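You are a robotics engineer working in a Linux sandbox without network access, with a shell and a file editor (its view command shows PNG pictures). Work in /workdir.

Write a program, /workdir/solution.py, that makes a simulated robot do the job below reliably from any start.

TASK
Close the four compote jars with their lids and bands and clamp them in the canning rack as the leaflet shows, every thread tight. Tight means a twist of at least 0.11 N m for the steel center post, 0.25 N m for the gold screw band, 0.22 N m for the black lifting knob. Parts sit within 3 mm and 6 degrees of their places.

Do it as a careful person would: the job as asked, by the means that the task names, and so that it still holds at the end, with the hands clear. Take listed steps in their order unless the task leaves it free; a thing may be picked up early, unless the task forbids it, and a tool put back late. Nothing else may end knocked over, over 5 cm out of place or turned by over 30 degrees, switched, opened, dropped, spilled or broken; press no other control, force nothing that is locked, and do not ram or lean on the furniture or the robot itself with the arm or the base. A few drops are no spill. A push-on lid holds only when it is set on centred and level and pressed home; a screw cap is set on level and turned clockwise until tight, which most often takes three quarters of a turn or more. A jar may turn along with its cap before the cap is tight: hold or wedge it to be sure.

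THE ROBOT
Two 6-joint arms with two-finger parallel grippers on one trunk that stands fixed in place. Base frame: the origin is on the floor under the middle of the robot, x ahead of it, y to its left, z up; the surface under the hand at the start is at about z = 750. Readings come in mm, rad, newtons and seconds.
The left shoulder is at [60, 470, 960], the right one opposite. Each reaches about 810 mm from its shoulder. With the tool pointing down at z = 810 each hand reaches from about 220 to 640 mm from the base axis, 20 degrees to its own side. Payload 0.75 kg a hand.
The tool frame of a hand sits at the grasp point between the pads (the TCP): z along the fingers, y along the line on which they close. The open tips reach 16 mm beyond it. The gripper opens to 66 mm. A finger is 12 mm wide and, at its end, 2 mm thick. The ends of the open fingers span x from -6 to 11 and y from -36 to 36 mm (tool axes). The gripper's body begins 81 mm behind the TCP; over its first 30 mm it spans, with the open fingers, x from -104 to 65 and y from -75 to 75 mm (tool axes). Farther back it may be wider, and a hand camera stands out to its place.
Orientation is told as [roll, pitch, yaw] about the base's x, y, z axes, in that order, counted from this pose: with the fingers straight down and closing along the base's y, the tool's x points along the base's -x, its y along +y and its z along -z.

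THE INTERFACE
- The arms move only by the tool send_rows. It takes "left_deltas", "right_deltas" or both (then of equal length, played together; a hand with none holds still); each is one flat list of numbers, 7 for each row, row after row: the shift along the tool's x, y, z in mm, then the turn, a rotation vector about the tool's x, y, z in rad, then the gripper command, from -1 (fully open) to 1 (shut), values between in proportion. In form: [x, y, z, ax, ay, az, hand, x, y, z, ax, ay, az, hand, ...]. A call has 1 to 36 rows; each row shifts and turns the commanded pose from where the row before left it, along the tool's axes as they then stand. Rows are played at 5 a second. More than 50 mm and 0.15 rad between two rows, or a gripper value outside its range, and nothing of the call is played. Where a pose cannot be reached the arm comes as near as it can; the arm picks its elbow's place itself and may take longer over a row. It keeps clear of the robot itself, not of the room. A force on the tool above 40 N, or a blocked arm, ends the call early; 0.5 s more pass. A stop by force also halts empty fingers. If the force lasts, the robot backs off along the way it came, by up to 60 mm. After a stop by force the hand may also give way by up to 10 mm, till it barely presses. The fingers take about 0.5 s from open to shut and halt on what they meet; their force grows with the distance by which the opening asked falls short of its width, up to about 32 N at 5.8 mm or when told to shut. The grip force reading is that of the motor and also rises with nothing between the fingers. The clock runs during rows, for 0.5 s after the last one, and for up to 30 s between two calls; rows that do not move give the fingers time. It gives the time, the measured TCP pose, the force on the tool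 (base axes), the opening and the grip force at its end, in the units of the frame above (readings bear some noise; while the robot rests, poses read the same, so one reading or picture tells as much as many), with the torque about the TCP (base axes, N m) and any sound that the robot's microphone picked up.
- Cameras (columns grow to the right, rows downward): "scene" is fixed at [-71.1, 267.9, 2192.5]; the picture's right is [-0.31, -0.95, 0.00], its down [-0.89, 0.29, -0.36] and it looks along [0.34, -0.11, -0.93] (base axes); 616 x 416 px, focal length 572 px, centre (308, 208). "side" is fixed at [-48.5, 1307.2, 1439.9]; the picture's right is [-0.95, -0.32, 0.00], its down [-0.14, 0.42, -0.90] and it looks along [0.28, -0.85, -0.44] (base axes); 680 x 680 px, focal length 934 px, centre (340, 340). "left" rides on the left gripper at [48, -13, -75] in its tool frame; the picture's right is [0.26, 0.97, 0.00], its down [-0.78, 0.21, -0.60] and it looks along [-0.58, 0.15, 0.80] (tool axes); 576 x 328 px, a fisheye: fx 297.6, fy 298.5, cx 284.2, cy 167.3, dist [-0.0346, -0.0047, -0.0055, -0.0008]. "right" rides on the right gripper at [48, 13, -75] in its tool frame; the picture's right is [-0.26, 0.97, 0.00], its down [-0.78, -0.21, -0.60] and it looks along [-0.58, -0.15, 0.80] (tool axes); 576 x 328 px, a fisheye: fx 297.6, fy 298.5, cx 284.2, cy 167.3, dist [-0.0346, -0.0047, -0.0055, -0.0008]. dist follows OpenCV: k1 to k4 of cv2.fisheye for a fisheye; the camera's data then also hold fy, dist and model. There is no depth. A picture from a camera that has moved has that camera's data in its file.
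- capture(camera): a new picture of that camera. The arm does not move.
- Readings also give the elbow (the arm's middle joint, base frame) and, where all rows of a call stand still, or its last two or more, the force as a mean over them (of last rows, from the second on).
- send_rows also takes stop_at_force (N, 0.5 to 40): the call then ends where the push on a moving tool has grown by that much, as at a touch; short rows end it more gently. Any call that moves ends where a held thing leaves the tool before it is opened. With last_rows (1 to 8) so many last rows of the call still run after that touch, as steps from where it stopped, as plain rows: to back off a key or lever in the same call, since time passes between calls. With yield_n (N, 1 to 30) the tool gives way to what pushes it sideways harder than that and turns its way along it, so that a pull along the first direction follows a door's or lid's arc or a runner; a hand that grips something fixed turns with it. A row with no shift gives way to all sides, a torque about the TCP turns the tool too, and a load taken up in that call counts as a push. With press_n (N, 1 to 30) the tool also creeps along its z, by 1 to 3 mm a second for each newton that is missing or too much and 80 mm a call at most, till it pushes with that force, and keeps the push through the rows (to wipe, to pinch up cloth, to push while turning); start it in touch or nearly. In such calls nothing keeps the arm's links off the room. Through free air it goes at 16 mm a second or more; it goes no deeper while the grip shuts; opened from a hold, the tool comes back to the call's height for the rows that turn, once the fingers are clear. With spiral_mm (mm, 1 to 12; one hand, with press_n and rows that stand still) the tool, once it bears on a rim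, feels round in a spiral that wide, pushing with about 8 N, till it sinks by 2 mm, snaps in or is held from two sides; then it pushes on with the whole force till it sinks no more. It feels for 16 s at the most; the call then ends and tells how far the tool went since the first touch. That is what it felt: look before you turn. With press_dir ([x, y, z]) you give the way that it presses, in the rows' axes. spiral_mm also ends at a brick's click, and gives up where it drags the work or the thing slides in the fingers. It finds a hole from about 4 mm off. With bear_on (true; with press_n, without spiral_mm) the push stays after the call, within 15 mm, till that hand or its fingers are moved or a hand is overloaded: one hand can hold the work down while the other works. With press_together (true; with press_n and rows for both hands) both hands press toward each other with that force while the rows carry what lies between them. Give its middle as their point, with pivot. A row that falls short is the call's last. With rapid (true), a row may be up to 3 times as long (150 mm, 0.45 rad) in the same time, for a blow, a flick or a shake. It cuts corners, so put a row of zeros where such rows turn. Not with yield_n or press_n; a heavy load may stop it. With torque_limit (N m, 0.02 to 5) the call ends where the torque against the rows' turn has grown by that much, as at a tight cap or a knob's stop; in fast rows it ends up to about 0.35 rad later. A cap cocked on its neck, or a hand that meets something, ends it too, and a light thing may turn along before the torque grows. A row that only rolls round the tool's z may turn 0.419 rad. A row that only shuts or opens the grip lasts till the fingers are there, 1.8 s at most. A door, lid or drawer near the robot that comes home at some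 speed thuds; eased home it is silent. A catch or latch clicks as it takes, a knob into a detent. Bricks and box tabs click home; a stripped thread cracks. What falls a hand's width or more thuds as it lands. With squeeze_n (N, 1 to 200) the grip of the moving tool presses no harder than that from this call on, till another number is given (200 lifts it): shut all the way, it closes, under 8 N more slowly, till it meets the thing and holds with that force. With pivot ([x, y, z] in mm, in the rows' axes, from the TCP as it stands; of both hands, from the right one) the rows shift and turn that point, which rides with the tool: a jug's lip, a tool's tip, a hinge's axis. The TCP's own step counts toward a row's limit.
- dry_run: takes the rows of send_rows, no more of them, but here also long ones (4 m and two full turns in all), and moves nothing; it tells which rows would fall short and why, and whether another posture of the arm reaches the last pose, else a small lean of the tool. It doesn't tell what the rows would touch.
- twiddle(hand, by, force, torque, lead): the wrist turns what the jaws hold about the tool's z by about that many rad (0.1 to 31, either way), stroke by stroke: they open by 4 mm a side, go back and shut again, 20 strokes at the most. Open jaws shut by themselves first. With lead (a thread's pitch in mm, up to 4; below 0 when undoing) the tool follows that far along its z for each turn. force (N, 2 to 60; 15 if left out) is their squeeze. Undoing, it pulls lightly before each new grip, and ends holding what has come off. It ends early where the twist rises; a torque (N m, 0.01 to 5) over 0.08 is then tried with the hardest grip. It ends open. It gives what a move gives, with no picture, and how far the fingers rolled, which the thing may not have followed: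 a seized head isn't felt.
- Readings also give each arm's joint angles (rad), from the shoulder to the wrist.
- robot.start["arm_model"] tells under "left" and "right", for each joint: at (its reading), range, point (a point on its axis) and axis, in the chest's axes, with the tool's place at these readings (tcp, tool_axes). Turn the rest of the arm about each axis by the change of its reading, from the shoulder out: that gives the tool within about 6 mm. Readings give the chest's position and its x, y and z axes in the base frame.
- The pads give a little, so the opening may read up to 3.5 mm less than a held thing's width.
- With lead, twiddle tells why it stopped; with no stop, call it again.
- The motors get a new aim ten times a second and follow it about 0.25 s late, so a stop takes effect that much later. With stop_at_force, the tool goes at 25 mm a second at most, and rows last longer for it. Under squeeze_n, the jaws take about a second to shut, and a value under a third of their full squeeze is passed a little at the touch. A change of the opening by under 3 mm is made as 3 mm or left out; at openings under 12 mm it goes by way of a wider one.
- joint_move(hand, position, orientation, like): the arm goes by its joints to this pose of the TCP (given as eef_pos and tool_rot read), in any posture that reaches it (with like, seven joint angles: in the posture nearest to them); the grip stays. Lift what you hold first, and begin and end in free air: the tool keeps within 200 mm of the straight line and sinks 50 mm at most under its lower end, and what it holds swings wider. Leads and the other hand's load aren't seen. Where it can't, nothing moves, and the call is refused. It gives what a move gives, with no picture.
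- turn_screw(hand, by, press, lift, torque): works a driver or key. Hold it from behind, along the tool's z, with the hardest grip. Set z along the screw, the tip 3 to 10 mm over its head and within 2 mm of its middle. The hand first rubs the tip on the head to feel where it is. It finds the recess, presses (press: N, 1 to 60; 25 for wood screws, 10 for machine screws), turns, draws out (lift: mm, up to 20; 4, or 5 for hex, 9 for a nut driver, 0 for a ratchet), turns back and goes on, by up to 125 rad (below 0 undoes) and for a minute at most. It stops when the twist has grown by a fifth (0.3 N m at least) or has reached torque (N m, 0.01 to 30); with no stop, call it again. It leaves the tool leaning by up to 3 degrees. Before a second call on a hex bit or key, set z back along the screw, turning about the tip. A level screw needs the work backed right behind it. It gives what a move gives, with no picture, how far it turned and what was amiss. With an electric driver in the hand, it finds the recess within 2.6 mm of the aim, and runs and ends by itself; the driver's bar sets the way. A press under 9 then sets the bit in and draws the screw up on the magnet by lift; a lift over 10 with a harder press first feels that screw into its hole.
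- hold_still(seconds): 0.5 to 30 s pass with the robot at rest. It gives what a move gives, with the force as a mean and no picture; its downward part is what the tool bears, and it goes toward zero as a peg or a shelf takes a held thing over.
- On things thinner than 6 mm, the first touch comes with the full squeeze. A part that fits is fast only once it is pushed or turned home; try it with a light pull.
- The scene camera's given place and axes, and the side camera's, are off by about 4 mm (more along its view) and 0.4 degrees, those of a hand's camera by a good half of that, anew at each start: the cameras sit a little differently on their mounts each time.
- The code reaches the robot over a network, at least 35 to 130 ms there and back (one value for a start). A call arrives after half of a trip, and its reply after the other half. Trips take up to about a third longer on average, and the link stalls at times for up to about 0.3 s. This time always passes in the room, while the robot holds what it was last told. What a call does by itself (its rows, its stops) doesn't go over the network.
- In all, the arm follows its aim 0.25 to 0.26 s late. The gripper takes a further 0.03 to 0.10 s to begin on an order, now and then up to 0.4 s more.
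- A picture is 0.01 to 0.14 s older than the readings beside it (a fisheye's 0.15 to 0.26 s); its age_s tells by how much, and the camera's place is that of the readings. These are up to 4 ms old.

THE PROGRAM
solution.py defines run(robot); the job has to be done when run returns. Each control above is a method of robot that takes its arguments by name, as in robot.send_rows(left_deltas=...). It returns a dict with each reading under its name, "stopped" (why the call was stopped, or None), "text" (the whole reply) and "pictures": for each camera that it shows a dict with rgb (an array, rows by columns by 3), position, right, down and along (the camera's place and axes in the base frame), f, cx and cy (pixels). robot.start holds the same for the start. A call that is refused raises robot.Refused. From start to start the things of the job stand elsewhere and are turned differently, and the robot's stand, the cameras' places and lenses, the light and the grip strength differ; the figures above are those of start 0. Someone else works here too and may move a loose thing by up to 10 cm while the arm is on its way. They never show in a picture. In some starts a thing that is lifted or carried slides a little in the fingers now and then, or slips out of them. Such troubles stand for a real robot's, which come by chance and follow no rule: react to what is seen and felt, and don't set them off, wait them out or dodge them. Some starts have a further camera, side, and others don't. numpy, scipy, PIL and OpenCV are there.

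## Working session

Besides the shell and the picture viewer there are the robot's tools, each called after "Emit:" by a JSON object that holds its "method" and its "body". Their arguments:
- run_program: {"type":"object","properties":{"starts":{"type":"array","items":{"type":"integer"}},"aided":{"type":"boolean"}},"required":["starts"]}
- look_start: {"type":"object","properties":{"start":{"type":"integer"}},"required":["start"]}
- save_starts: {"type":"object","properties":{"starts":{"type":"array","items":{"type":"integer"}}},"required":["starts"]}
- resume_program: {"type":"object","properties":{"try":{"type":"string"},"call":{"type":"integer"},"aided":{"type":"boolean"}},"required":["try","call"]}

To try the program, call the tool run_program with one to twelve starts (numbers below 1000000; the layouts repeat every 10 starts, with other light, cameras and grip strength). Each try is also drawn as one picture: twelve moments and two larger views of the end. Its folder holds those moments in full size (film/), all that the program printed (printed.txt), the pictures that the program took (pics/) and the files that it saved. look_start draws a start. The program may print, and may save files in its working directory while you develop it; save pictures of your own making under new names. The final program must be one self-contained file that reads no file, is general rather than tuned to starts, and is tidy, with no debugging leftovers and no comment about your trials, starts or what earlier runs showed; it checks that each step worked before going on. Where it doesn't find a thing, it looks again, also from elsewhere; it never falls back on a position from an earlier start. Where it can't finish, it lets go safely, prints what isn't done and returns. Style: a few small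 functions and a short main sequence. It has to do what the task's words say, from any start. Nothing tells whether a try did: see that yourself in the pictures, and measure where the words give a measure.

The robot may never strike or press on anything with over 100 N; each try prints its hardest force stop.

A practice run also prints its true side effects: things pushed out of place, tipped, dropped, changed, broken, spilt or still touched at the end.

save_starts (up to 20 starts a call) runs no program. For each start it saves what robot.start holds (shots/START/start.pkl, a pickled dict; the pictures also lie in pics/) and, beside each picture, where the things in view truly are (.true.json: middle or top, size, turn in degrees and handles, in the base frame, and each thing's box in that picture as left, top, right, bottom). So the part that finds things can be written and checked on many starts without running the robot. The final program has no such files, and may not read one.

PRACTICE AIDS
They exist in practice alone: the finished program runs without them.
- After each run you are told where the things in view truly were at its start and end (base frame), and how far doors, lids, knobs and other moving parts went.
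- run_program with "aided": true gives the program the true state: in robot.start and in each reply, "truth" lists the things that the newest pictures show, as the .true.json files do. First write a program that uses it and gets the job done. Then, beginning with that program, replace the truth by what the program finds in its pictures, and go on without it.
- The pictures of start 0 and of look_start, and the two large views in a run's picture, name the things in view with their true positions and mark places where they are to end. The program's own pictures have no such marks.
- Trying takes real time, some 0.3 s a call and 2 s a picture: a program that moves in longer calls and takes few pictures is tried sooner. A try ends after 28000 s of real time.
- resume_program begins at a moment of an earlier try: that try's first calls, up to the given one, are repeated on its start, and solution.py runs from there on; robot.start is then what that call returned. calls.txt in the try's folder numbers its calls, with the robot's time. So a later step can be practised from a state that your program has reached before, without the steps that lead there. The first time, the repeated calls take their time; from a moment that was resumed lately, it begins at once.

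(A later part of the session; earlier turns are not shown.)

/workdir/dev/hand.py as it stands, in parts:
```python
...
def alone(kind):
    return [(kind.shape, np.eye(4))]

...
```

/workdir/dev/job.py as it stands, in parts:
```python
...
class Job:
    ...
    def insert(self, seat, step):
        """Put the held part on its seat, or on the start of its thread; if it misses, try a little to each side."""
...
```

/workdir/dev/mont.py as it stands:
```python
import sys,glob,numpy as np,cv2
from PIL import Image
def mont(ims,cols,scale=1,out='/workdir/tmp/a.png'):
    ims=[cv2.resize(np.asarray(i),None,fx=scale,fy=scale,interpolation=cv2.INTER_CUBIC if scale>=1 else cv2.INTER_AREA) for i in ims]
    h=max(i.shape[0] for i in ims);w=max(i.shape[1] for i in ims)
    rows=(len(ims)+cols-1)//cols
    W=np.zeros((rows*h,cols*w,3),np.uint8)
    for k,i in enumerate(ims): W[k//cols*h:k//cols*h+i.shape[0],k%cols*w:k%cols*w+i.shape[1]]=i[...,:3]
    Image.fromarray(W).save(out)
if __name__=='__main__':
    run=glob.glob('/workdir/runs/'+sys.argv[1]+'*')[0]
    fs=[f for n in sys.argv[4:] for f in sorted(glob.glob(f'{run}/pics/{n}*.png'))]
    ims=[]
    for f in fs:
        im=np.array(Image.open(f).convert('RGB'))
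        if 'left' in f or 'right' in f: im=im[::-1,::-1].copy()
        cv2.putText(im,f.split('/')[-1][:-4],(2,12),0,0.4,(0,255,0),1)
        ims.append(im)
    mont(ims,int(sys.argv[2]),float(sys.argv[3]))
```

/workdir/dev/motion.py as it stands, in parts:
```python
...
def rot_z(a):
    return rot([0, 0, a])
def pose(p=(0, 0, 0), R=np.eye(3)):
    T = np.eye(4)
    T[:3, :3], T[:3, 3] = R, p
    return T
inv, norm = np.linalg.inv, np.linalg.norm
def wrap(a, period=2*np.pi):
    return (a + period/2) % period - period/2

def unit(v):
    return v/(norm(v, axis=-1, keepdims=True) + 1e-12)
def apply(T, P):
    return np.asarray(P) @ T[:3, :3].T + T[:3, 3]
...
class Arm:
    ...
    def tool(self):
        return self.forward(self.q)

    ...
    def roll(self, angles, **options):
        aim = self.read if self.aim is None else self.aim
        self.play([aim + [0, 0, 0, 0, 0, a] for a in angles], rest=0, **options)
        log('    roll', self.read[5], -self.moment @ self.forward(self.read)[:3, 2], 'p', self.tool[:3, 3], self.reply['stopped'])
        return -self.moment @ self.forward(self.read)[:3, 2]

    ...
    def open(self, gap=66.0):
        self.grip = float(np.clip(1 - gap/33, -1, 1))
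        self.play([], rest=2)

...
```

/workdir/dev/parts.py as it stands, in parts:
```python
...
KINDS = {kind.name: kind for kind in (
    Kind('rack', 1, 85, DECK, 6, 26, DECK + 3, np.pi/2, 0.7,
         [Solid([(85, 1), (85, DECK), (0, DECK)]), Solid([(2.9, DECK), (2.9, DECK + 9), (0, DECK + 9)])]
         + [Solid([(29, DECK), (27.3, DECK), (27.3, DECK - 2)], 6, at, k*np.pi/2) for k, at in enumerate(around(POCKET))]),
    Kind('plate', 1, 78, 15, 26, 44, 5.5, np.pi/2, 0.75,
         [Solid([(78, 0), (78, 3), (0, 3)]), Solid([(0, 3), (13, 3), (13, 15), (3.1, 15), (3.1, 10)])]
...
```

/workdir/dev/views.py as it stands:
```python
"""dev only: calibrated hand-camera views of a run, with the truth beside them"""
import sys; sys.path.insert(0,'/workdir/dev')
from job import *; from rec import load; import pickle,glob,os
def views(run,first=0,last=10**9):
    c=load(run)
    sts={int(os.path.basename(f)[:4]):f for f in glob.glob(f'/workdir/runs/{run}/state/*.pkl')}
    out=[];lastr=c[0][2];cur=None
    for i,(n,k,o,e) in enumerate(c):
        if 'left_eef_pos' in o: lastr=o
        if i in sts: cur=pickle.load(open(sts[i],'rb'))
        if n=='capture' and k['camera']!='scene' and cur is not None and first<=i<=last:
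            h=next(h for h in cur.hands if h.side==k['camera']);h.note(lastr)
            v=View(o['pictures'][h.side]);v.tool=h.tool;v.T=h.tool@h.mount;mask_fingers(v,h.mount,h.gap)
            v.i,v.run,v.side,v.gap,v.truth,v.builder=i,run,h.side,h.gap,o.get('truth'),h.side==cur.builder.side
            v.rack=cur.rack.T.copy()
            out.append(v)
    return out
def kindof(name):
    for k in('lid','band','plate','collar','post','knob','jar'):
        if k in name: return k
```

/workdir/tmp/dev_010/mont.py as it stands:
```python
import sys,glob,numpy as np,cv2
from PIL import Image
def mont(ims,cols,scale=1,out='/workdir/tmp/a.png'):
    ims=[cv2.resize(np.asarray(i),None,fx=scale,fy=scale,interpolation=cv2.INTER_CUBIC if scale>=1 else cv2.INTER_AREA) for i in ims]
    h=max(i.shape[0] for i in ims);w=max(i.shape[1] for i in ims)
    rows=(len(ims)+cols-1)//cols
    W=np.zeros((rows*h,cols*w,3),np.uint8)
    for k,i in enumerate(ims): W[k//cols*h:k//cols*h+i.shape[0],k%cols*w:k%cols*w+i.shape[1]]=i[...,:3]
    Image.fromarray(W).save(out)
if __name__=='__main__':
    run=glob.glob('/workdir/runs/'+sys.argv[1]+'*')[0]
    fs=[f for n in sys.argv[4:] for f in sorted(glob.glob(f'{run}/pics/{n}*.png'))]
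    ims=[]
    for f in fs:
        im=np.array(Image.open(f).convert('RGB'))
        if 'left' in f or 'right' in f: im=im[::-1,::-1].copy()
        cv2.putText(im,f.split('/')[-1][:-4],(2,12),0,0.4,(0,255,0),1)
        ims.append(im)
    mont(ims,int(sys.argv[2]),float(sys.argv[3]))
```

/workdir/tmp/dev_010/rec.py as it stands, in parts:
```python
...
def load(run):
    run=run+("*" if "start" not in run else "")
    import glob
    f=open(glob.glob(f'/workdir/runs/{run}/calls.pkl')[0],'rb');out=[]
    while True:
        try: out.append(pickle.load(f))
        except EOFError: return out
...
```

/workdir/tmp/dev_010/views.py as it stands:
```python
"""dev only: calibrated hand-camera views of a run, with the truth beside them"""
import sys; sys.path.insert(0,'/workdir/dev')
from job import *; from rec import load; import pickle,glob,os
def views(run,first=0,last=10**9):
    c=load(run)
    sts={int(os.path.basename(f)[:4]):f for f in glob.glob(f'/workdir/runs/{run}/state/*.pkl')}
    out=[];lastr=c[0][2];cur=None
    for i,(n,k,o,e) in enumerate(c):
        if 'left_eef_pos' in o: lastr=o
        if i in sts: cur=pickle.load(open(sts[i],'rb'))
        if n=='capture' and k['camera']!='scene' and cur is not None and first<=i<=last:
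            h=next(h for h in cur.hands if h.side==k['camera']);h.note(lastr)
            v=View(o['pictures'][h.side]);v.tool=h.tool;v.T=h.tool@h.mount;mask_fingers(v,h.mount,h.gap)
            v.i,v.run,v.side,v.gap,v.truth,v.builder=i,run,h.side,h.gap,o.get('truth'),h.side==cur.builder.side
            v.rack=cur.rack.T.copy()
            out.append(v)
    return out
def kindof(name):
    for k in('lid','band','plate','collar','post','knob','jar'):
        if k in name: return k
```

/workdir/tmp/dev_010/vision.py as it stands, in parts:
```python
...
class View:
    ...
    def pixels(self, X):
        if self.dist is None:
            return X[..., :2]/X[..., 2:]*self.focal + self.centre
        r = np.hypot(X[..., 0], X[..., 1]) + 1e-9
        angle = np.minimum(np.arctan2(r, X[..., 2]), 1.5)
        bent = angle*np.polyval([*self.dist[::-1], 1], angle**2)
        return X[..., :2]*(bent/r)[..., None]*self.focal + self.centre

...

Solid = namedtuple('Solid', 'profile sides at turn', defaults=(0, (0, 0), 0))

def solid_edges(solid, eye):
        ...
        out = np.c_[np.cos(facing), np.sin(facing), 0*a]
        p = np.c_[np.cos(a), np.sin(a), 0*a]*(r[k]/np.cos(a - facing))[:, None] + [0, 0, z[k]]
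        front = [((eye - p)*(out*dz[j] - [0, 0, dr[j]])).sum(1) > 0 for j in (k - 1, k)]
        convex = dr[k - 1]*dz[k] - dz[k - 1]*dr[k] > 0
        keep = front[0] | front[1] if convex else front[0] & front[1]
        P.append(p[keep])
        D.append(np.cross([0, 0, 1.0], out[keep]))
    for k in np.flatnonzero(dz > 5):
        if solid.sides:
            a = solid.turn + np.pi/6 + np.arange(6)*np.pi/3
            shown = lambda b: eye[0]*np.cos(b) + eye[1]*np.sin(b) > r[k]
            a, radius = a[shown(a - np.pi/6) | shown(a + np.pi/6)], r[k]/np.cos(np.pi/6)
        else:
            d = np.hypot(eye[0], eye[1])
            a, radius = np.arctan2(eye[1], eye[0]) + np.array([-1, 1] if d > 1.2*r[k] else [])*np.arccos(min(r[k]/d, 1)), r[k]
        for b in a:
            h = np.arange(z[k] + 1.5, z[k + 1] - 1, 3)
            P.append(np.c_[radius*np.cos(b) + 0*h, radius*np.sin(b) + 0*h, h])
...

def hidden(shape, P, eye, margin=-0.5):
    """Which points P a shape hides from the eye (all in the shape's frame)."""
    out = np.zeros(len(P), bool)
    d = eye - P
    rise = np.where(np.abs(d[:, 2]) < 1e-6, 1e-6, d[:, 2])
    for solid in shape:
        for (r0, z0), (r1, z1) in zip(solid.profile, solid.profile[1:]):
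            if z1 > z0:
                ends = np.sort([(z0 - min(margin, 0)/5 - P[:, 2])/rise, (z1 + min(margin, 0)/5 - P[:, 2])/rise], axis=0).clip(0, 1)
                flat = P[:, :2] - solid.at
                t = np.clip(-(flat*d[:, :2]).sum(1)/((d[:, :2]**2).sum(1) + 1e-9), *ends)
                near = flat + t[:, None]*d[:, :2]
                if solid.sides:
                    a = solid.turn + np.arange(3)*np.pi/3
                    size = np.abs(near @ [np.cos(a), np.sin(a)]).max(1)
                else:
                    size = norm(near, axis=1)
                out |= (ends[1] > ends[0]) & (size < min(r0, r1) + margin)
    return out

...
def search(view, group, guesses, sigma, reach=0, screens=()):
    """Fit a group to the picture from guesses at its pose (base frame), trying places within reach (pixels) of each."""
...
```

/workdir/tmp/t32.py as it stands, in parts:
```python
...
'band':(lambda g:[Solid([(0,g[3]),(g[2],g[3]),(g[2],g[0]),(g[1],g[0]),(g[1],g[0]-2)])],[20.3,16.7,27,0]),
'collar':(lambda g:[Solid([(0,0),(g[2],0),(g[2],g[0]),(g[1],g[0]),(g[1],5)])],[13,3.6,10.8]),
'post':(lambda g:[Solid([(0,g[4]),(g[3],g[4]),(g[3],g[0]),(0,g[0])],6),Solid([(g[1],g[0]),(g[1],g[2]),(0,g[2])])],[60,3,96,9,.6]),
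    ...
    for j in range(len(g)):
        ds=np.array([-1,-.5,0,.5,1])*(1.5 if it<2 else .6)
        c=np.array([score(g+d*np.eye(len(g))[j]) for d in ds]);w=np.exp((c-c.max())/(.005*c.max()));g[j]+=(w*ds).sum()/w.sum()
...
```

```bash
cd /workdir; cat > tmp/t34.py <<'EOF'
import sys; sys.path.insert(0,'/workdir/dev')
from views import *
from mont import mont
ims=[];items=[]
for run,first in (('011_start26',261),('011_start30',179),('011_start25',177)):
    for v in views(run,first):
        t=[t for t in v.truth if 'knob' in t['name']]
        if not t: continue
        t=t[0];print(run,v.i,v.side,t['centre'],t['yaw'],t['tilt'],'tool',v.tool[:3,3],v.gap)
        if len(ims)<12 and (v.gap>40 or v.i in(303,215,273)):
            h=62
            c=np.round(v.pixels(apply(inv(v.T),np.array(t['centre'])+([-6,-4,5] if v.builder else [0,0,5])))).astype(int)
            im=np.pad(v.rgb,((h,h),(h,h),(0,0)))[c[1]:c[1]+2*h,c[0]:c[0]+2*h][::-1,::-1]
            ims.append(cv2.resize((255*(im/255.)**.55).astype(np.uint8),(360,360),interpolation=cv2.INTER_CUBIC))
mont(ims,4,1)
EOF
python3 tmp/t34.py | head -40; grep -v "survey\|settled" runs/011_start26/log.txt | cut -c1-150 | grep "press\|lined" | tail -12
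```

```text
011_start26 261 left [536.0, -298.0, 774.0] 31.0 0 tool [425.18 100.99 909.62] 40.0
011_start26 265 right [536.0, -298.0, 774.0] 31.0 0 tool [ 523.96 -301.2   846.03] 65.8
011_start26 267 right [536.0, -298.0, 774.0] 31.0 0 tool [ 540.28 -307.02  817.16] 51.9
011_start26 274 right [335.0, 6.0, 790.0] 75.0 1 tool [339.23  -0.64 804.36] 32.3
011_start26 282 left [339.0, 13.0, 774.0] 75.0 0 tool [339.21   1.14 849.81] 66.0
011_start26 284 left [339.0, 13.0, 774.0] 75.0 0 tool [340.75   4.96 866.54] 66.0
011_start26 286 left [339.0, 13.0, 774.0] 75.0 0 tool [334.52   9.08 817.11] 52.0
011_start26 303 left [434.0, 107.0, 914.0] -178.0 1 tool [426.95 103.86 930.06] 32.3
011_start26 305 left [433.0, 105.0, 895.0] -178.0 2 tool [425.69 102.06 911.2 ] 32.3
011_start26 316 left [429.0, 109.0, 893.0] -177.0 3 tool [421.75 105.99 908.73] 32.1
011_start26 331 left [431.0, 107.0, 894.0] -176.0 5 tool [423.43 104.46 910.32] 32.1
011_start26 342 left [432.0, 106.0, 897.0] -176.0 5 tool [424.86 103.48 913.26] 32.3
011_start26 349 left [432.0, 108.0, 892.0] -176.0 4 tool [424.86 105.81 908.12] 32.1
011_start26 356 left [434.0, 108.0, 898.0] -177.0 5 tool [426.85 105.55 914.3 ] 32.1
011_start26 364 left [432.0, 103.0, 898.0] -176.0 7 tool [424.91 100.63 914.15] 32.1
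011_start26 373 left [430.0, 107.0, 892.0] -176.0 4 tool [423.04 104.37 908.42] 32.1
011_start26 383 left [432.0, 107.0, 895.0] -177.0 5 tool [424.78 103.93 911.84] 32.1
011_start26 389 left [429.0, 107.0, 892.0] -176.0 4 tool [421.97 104.64 908.33] 32.1
011_start26 396 left [431.0, 104.0, 893.0] -176.0 4 tool [423.48 101.62 909.09] 32.1
011_start30 179 left [572.0, -124.0, 774.0] 73.0 0 tool [463.72 125.27 911.45] 39.9
011_start30 183 right [572.0, -124.0, 774.0] 73.0 0 tool [ 561.24 -132.78  846.54] 66.0
011_start30 185 right [572.0, -124.0, 774.0] 73.0 0 tool [ 567.97 -132.62  799.89] 51.9
011_start30 196 right [286.0, 24.0, 793.0] 96.0 12 tool [294.13  26.15 804.58] 32.4
011_start30 205 left [290.0, 26.0, 774.0] 95.0 0 tool [294.99  24.16 848.43] 66.0
011_start30 207 left [290.0, 26.0, 774.0] 95.0 0 tool [293.62  23.05 818.06] 51.9
011_start30 215 left [462.0, 134.0, 903.0] -85.0 1 tool [463.   127.61 916.66] 32.7
011_start30 217 left [462.0, 135.0, 893.0] -84.0 4 tool [462.12 129.56 907.13] 32.7
011_start30 222 left [463.0, 134.0, 896.0] -84.0 6 tool [462.74 128.42 909.57] 32.7
011_start30 235 left [461.0, 135.0, 896.0] -84.0 6 tool [460.7  129.38 909.31] 32.7
011_start30 254 left [461.0, 136.0, 893.0] -80.0 1 tool [460.92 130.28 906.66] 32.7
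011_start30 269 left [460.0, 140.0, 891.0] -79.0 0 tool [459.96 134.42 904.86] 32.7
011_start30 276 left [460.0, 141.0, 895.0] -78.0 0 tool [459.53 136.35 909.05] 32.1
011_start25 177 left [272.0, -32.0, 774.0] -137.0 0 tool [463.46 125.92 917.13] 39.8
011_start25 181 left [272.0, -32.0, 774.0] -137.0 0 tool [260.98 -34.71 844.39] 65.7
011_start25 183 left [272.0, -32.0, 774.0] -137.0 0 tool [281.99  -1.47 804.55] 51.7
[362]   press [-0.81 -0.85 10.1 -0.46 0.08 -0.00] [2.50 -3.30 14.2]
[368]   lined up 6 True [-0.48 -0.47 10.4 -0.10 0.67 -0.31]
[371]   press [-0.55 -0.60 9.85 -0.09 0.66 -0.18] [1.60 -2.90 8.90]
[376]   lined up 7 True [-0.51 -0.42 12.0 -0.08 -0.20 0.15]
[379]   press [-2.62 0.81 10.1 -0.27 0.31 -0.29] [4.30 -6.60 13.4]
[381]   press [-2.65 0.80 10.0 -0.38 0.49 -0.06] [5.10 -4.90 12.9]
[384]   lined up 8 True [-0.30 -0.10 10.6 -0.31 0.26 -0.47]
[387]   press [-2.49 -0.78 9.47 -0.67 0.83 0.04] [5.20 -5.40 11.9]
[391]   lined up 9 True [-0.57 0.20 11.9 -0.41 0.66 0.29]
[394]   press [-1.82 0.46 10.9 -0.30 0.65 0.06] [-0.40 -0.20 9.30]
[399]   lined up 10 True [-0.49 0.10 11.8 0.29 0.08 0.03]
[402]   press [-0.71 0.51 8.69 0.16 0.06 -0.03] [4.50 -5.00 13.1]
```

View /workdir/tmp/a.png

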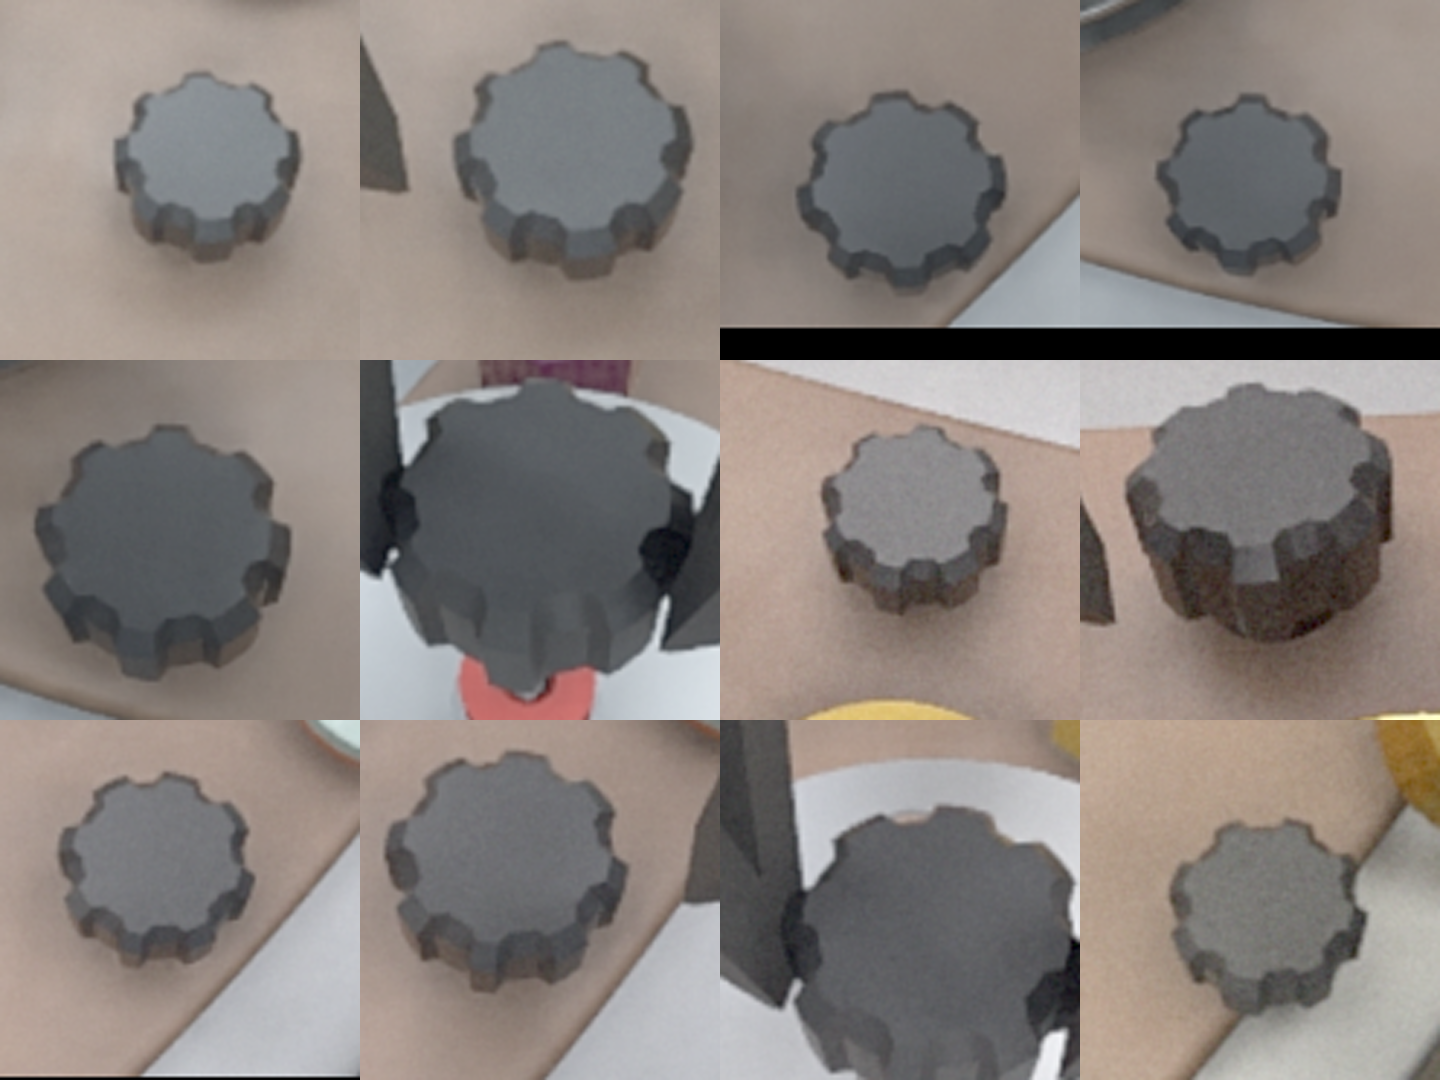

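```bash
cd /workdir; cat > tmp/ed.py <<'EOF'
def sub(path,old,new):
    s=open(path).read(); assert s.count(old)==1,(path,old,s.count(old)); open(path,'w').write(s.replace(old,new))
def between(path,a,b,new):
    s=open(path).read(); i=s.index(a); j=s.index(b,i) if b else len(s); open(path,'w').write(s[:i]+new+s[j:])
m,v,p,h,j,sv=[f'/workdir/dev/{n}.py' for n in ('motion','vision','parts','hand','job','survey')]
EOF
python3 - <<'EOF'
import sys; sys.path.insert(0,'tmp')
from ed import *
between(v,"Solid = namedtuple","def hidden(",'''Solid = namedtuple('Solid', 'profile sides at turn notch', defaults=(0, (0, 0), 0, 0))
LOBE = [-0.2, 0.2, 0.31, 0.475]

def outline(solid, r):
    """Corners of a round, flat-sided or lobed solid's section, their neighbours and the normals of the sides between."""
    n = solid.sides or 6*int(np.clip(r/2.2, 2, 16))
    a, radius = (np.arange(n) + 0.5)*2*np.pi/n, r/np.cos(np.pi/n)
    if solid.notch:
        a, radius = np.ravel(a[:, None] - np.pi/n + LOBE), r - np.tile([0, 0, 1, 1], n)*solid.notch
    A = np.c_[radius*np.cos(a + solid.turn), radius*np.sin(a + solid.turn), 0*a]
    B = np.roll(A, -1, 0)
    return A, B, unit(B - A)[:, [1, 0, 2]]*[1, -1, 0]

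def solid_edges(solid, eye):
    """Points and directions of the rims, corners and outlines of a solid that face the eye."""
    r, z = np.array(solid.profile, float).T
    dr, dz, base = np.diff(r), np.diff(z), np.array([*solid.at, 0.0])
    P, D = [], []
    for k in range(len(r) - 1):
        if r[k] == 0:
            continue
        A, B, out = outline(solid, r[k])
        faces = lambda j: ((eye - base - A - [0, 0, z[k]])*(out*dz[j] - [0, 0, dr[j]])).sum(1) > 0
        if k:
            convex = dr[k - 1]*dz[k] - dz[k - 1]*dr[k] > 0
            keep, n = faces(k - 1) | faces(k) if convex else faces(k - 1) & faces(k), int(r[k]/2.2) if solid.sides == 6 else 1
            for t in (np.arange(n) + 0.5)/n:
                P.append((A + t*(B - A))[keep] + [0, 0, z[k]])
                D.append(unit(B - A)[keep])
        if dz[k] > 5:
            shown, before = faces(k), np.roll(faces(k), 1)
            corners = A[(shown | before) & (norm(A, axis=1) > r[k] - 0.1) if solid.sides else shown != before]
            for h in np.arange(z[k] + 1.5, z[k + 1] - 1, 3):
                P.append(corners + [0, 0, h])
                D.append(0*corners + [0, 0, 1])
    return np.concatenate(P) + base, np.concatenate(D)

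''')
sub(v,"""                if solid.sides:
                    a = solid.turn""","""                if solid.sides == 6:
                    a = solid.turn""")
sub(v,"(size < min(r0, r1) + margin)","(size < min(r0, r1) + margin - (solid.notch if margin < 0 else 0))")
EOF
cat > tmp/t35.py <<'EOF'
import sys; sys.path.insert(0,'/workdir/dev')
from views import *
import vision,json
from mont import mont
from off import draw
def make(g):
    vision.LOBE[:]=[-g[6]/17,g[6]/17,(g[6]+g[7])/17,np.pi/4-(g[6]+g[7])/17]
    return [Solid([(0,g[0]),(g[1],g[0]),(g[1],g[2]),(g[3],g[5]),(0,g[5])],8,notch=g[4])]
g=np.array([10,17,23,15,2.5,25,3.3,2.])
items=[];col=[]
for run,first in (('011_start26',25),('011_start30',25),('011_start25',25),('011_start21',25),('011_start22',25),('010_start1',25)):
    for v in views(run,first):
        for t in v.truth:
            k=kindof(t['name'])
            if k not in('knob','collar') or t['tilt'] or t['foot_top_z'][0] not in(762,857): continue
            W=pose([*t['centre'][:2],t['foot_top_z'][0]+(.2 if t['centre'][2]>800 else 0)]);c=apply(inv(v.T)@W,[0,0,KINDS[k].height])
            if norm(c)>200 or c[2]<0.7*norm(c) or v.gap<36: continue
            if k=='knob':
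                f=search(v,[(make(g),np.eye(4))],[W@pose(R=rot_z(a)) for a in np.arange(0,.78,.13)],[6,6,.05,.001,.001,.1],30)
                print(run,v.i,round(f.share,2),f.count,wrap(np.degrees(np.arctan2(f.T[1,0],f.T[0,0]))-t['yaw'],45))
                if f.share>.35 and f.count>50: items.append((v,f.T,W,f.share))
            else:
                f=search(v,alone(KINDS[k]),[W],[6,6,.05,.001,.001,.1],30)
                if f.share>.5 and f.count>20: col.append((v,f.T,W,f.share))
I=pickle.load(open('tmp/items.pkl','rb'));I['knob']=items;I['collar']=col
for m in items+col: m[0].edge_maps=None
pickle.dump(I,open('tmp/items.pkl','wb'));print(len(items),len(col))
for s in range(10):
    T=json.load(open(f'shots/{s}/pics/000_scene.true.json'));T=T if isinstance(T,list) else list(T.values())[0]
    print(s,[(kindof(t['name']),t['centre'],t['tilt']) for t in T if t.get('tilt',0)>3 and kindof(t['name']) not in('lid','band')])
EOF
python3 tmp/t35.py | tail -42
python3 - <<'EOF'
s=open('/workdir/tmp/t32.py').read()
s=s.replace("SH={","""import vision
def knob(g):
    vision.LOBE[:]=[-g[6]/17,g[6]/17,(g[6]+g[7])/17,np.pi/4-(g[6]+g[7])/17]
    return [Solid([(0,g[0]),(g[1],g[0]),(g[1],g[2]),(g[3],g[5]),(0,g[5])],8,notch=g[4])]
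SH={'knob':(knob,[10,17,23,15,2.5,25,3.3,2.]),""").replace("(lambda g:[Solid([(0,0),(g[2],0),(g[2],g[0]),(g[1],g[0]),(g[1],5)])],[13,3.6,10.8])","(lambda g:[Solid([(0,g[3]),(g[2],g[3]),(g[2],g[0]),(g[1],g[0]),(g[1],5)])],[13,3.6,11,0])")
open('/workdir/tmp/t32.py','w').write(s)
EOF
python3 tmp/t32.py collar & python3 tmp/t32.py knob; wait
```

```text
011_start26 265 0.4 46 -21.734071872027684
011_start26 267 0.36 41 -21.83237371086944
011_start26 282 0.46 53 -21.275664674721753
011_start26 284 0.48 51 -21.66554857812372
011_start26 286 0.4 44 -22.04993941441684
011_start30 183 0.39 46 -22.353407974580264
011_start30 185 0.36 38 -22.41519805879679
011_start30 205 0.38 44 21.96575355913248
011_start30 207 0.35 40 21.567276523151207
011_start25 181 0.41 46 22.058411270959994
011_start25 183 0.29 22 -19.873034221755034
011_start22 30 0.0 0 13.0
011_start22 42 0.44 18 18.789573313686617
010_start1 315 0.0 0 0.0
010_start1 403 0.48 40 -22.362571632093392
010_start1 413 0.45 26 21.476971031781453
010_start1 415 0.42 5 6.844022468520826
010_start1 571 0.47 17 22.26489381941451
010_start1 579 0.46 16 -22.446487977256652
010_start1 581 0.0 0 0.0
010_start1 647 0.46 16 -20.393958715597734
010_start1 655 0.51 19 21.087048092143803
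010_start1 657 0.0 0 -3.552713678800501e-15
2 23
knob [ 9.3  17.   23.05 14.26  1.75 24.98  2.55  2.53] 0.40379478138782965 0.5757009345794393
knob [10.67 17.   22.2  14.26  1.75 24.61  2.55  2.54] 0.4175474636837073 0.624581202609769
knob [10.9  17.   22.18 14.26  1.75 24.8   2.03  2.22] 0.42550587989238187 0.619253762110905
knob [11.06 17.   21.98 14.26  1.75 24.89  2.33  1.98] 0.4317772941258533 0.5991032776747063
free z [0.19 0.1 ]
collar [12.25  3.6  11.   -0.  ] 0.6499872534568322 0.9058355545031561
collar [12.25  3.6  11.   -0.  ] 0.6495628865357775 0.9071530775598097
collar [12.32  3.47 11.    0.13] 0.6507193581052065 0.9294058598406423
collar [12.34  3.47 11.    0.13] 0.6511295010384993 0.9278248321726581
free z [ 0.9   0.75  1.42  1.16  0.04 -0.32 -0.24 -0.12  1.17  0.26  0.57 -0.04 -0.32 -0.22  0.07  0.86  0.01  0.14  0.14  0.15 -0.05 -0.05  0.26]Traceback (most recent call last):
  File "/workdir/tmp/t35.py", line 30, in <module>
    print(s,[(kindof(t['name']),t['centre'],t['tilt']) for t in T if t.get('tilt',0)>3 and kindof(t['name']) not in('lid','band')])
                                                                ^
TypeError: 'float' object is not iterable
```

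View /workdir/tmp/fit_knob.png

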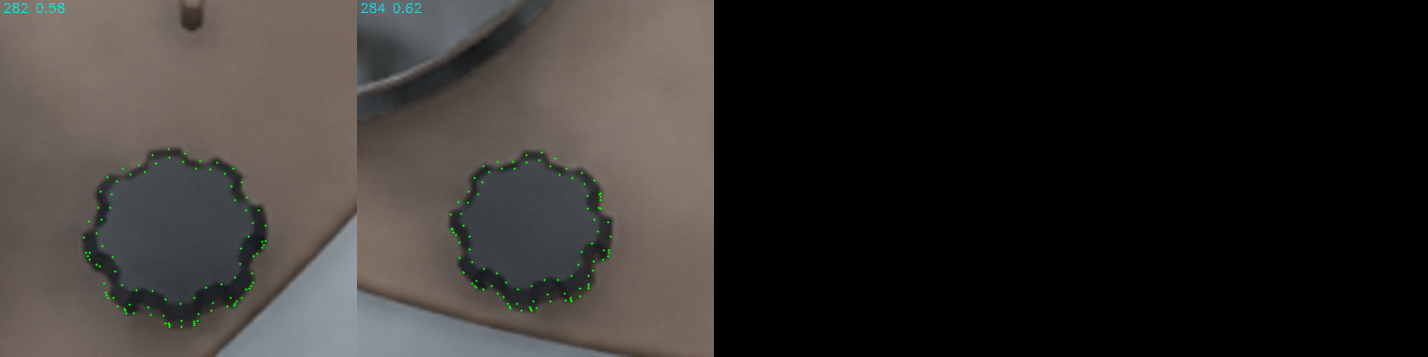

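```bash
cd /workdir; sed -i 's/g=np.array(\[10,17,23,15,2.5,25,3.3,2.\])/g=np.array([11,17,22,14.3,1.9,25,2.5,2.2])/; s/f.share>.35 and f.count>50/f.share>.38 and f.count>30/; s/T=T if isinstance(T,list) else list(T.values())\[0\]/T=T if isinstance(T,list) else [x for x in T.values() if isinstance(x,list) and x and isinstance(x[0],dict)][0]/; s/print(run,v.i,round(f.share,2)/0 and print(run,v.i,round(f.share,2)/' tmp/t35.py; python3 tmp/t35.py; sed -i 's/\[10,17,23,15,2.5,25,3.3,2.\]/[11,17,22,14.3,1.9,25,2.5,2.2]/; s/(1.5 if it<2 else .6)/(.8 if it<2 else .4)/' tmp/t32.py; python3 tmp/t32.py knob; python3 tmp/t32.py collar;  python3 -c "
import cv2,numpy as np
a=[cv2.imread(f'tmp/fit_{k}.png') for k in('knob','collar')]
cv2.imwrite('tmp/a.png',np.vstack(a))"
```

```text
12 23
0 [('jar', [665.0, 163.0, 775.0], 90)]
1 []
2 []
3 [('collar', [258.0, 136.0, 762.0], 52)]
4 [('collar', [308.0, -105.0, 762.0], 50)]
5 []
6 []
7 []
8 []
9 [('knob', [540.0, -453.0, 763.0], 5)]
knob [10.34 17.   21.78 14.3   1.9  25.03  2.7   2.92] 0.38816713559131993 0.5613460786147532
knob [10.5  17.   21.78 14.3   1.9  24.88  2.45  3.14] 0.3909621934833399 0.5755529182705311
knob [10.5  17.   21.68 14.3   1.9  24.92  2.31  2.89] 0.3917413440653974 0.5759156677209537
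knob [10.3  17.   21.66 14.29  1.9  24.93  2.2   2.69] 0.3984931706059149 0.5859838994790606
free z [ 0.01  0.12  0.46  0.7   0.62 -1.23  0.18 -0.65 -0.3  -0.35 -0.17 -0.05]
collar [12.36  3.57 11.    0.06] 0.6528967974088428 0.9153722597139498
collar [12.37  3.56 11.    0.1 ] 0.6536818864824587 0.9160296930940339
collar [12.4   3.45 11.    0.21] 0.6508226040297079 0.9301963736746343
collar [12.38  3.45 11.    0.2 ] 0.6513110017568619 0.9309868875086266
free z [ 0.86  0.71  1.39  1.13 -0.01 -0.36 -0.28 -0.16  1.14  0.25  0.56 -0.06 -0.36 -0.25  0.05  0.83 -0.06  0.09  0.12  0.1  -0.07 -0.08  0.2 ]
```

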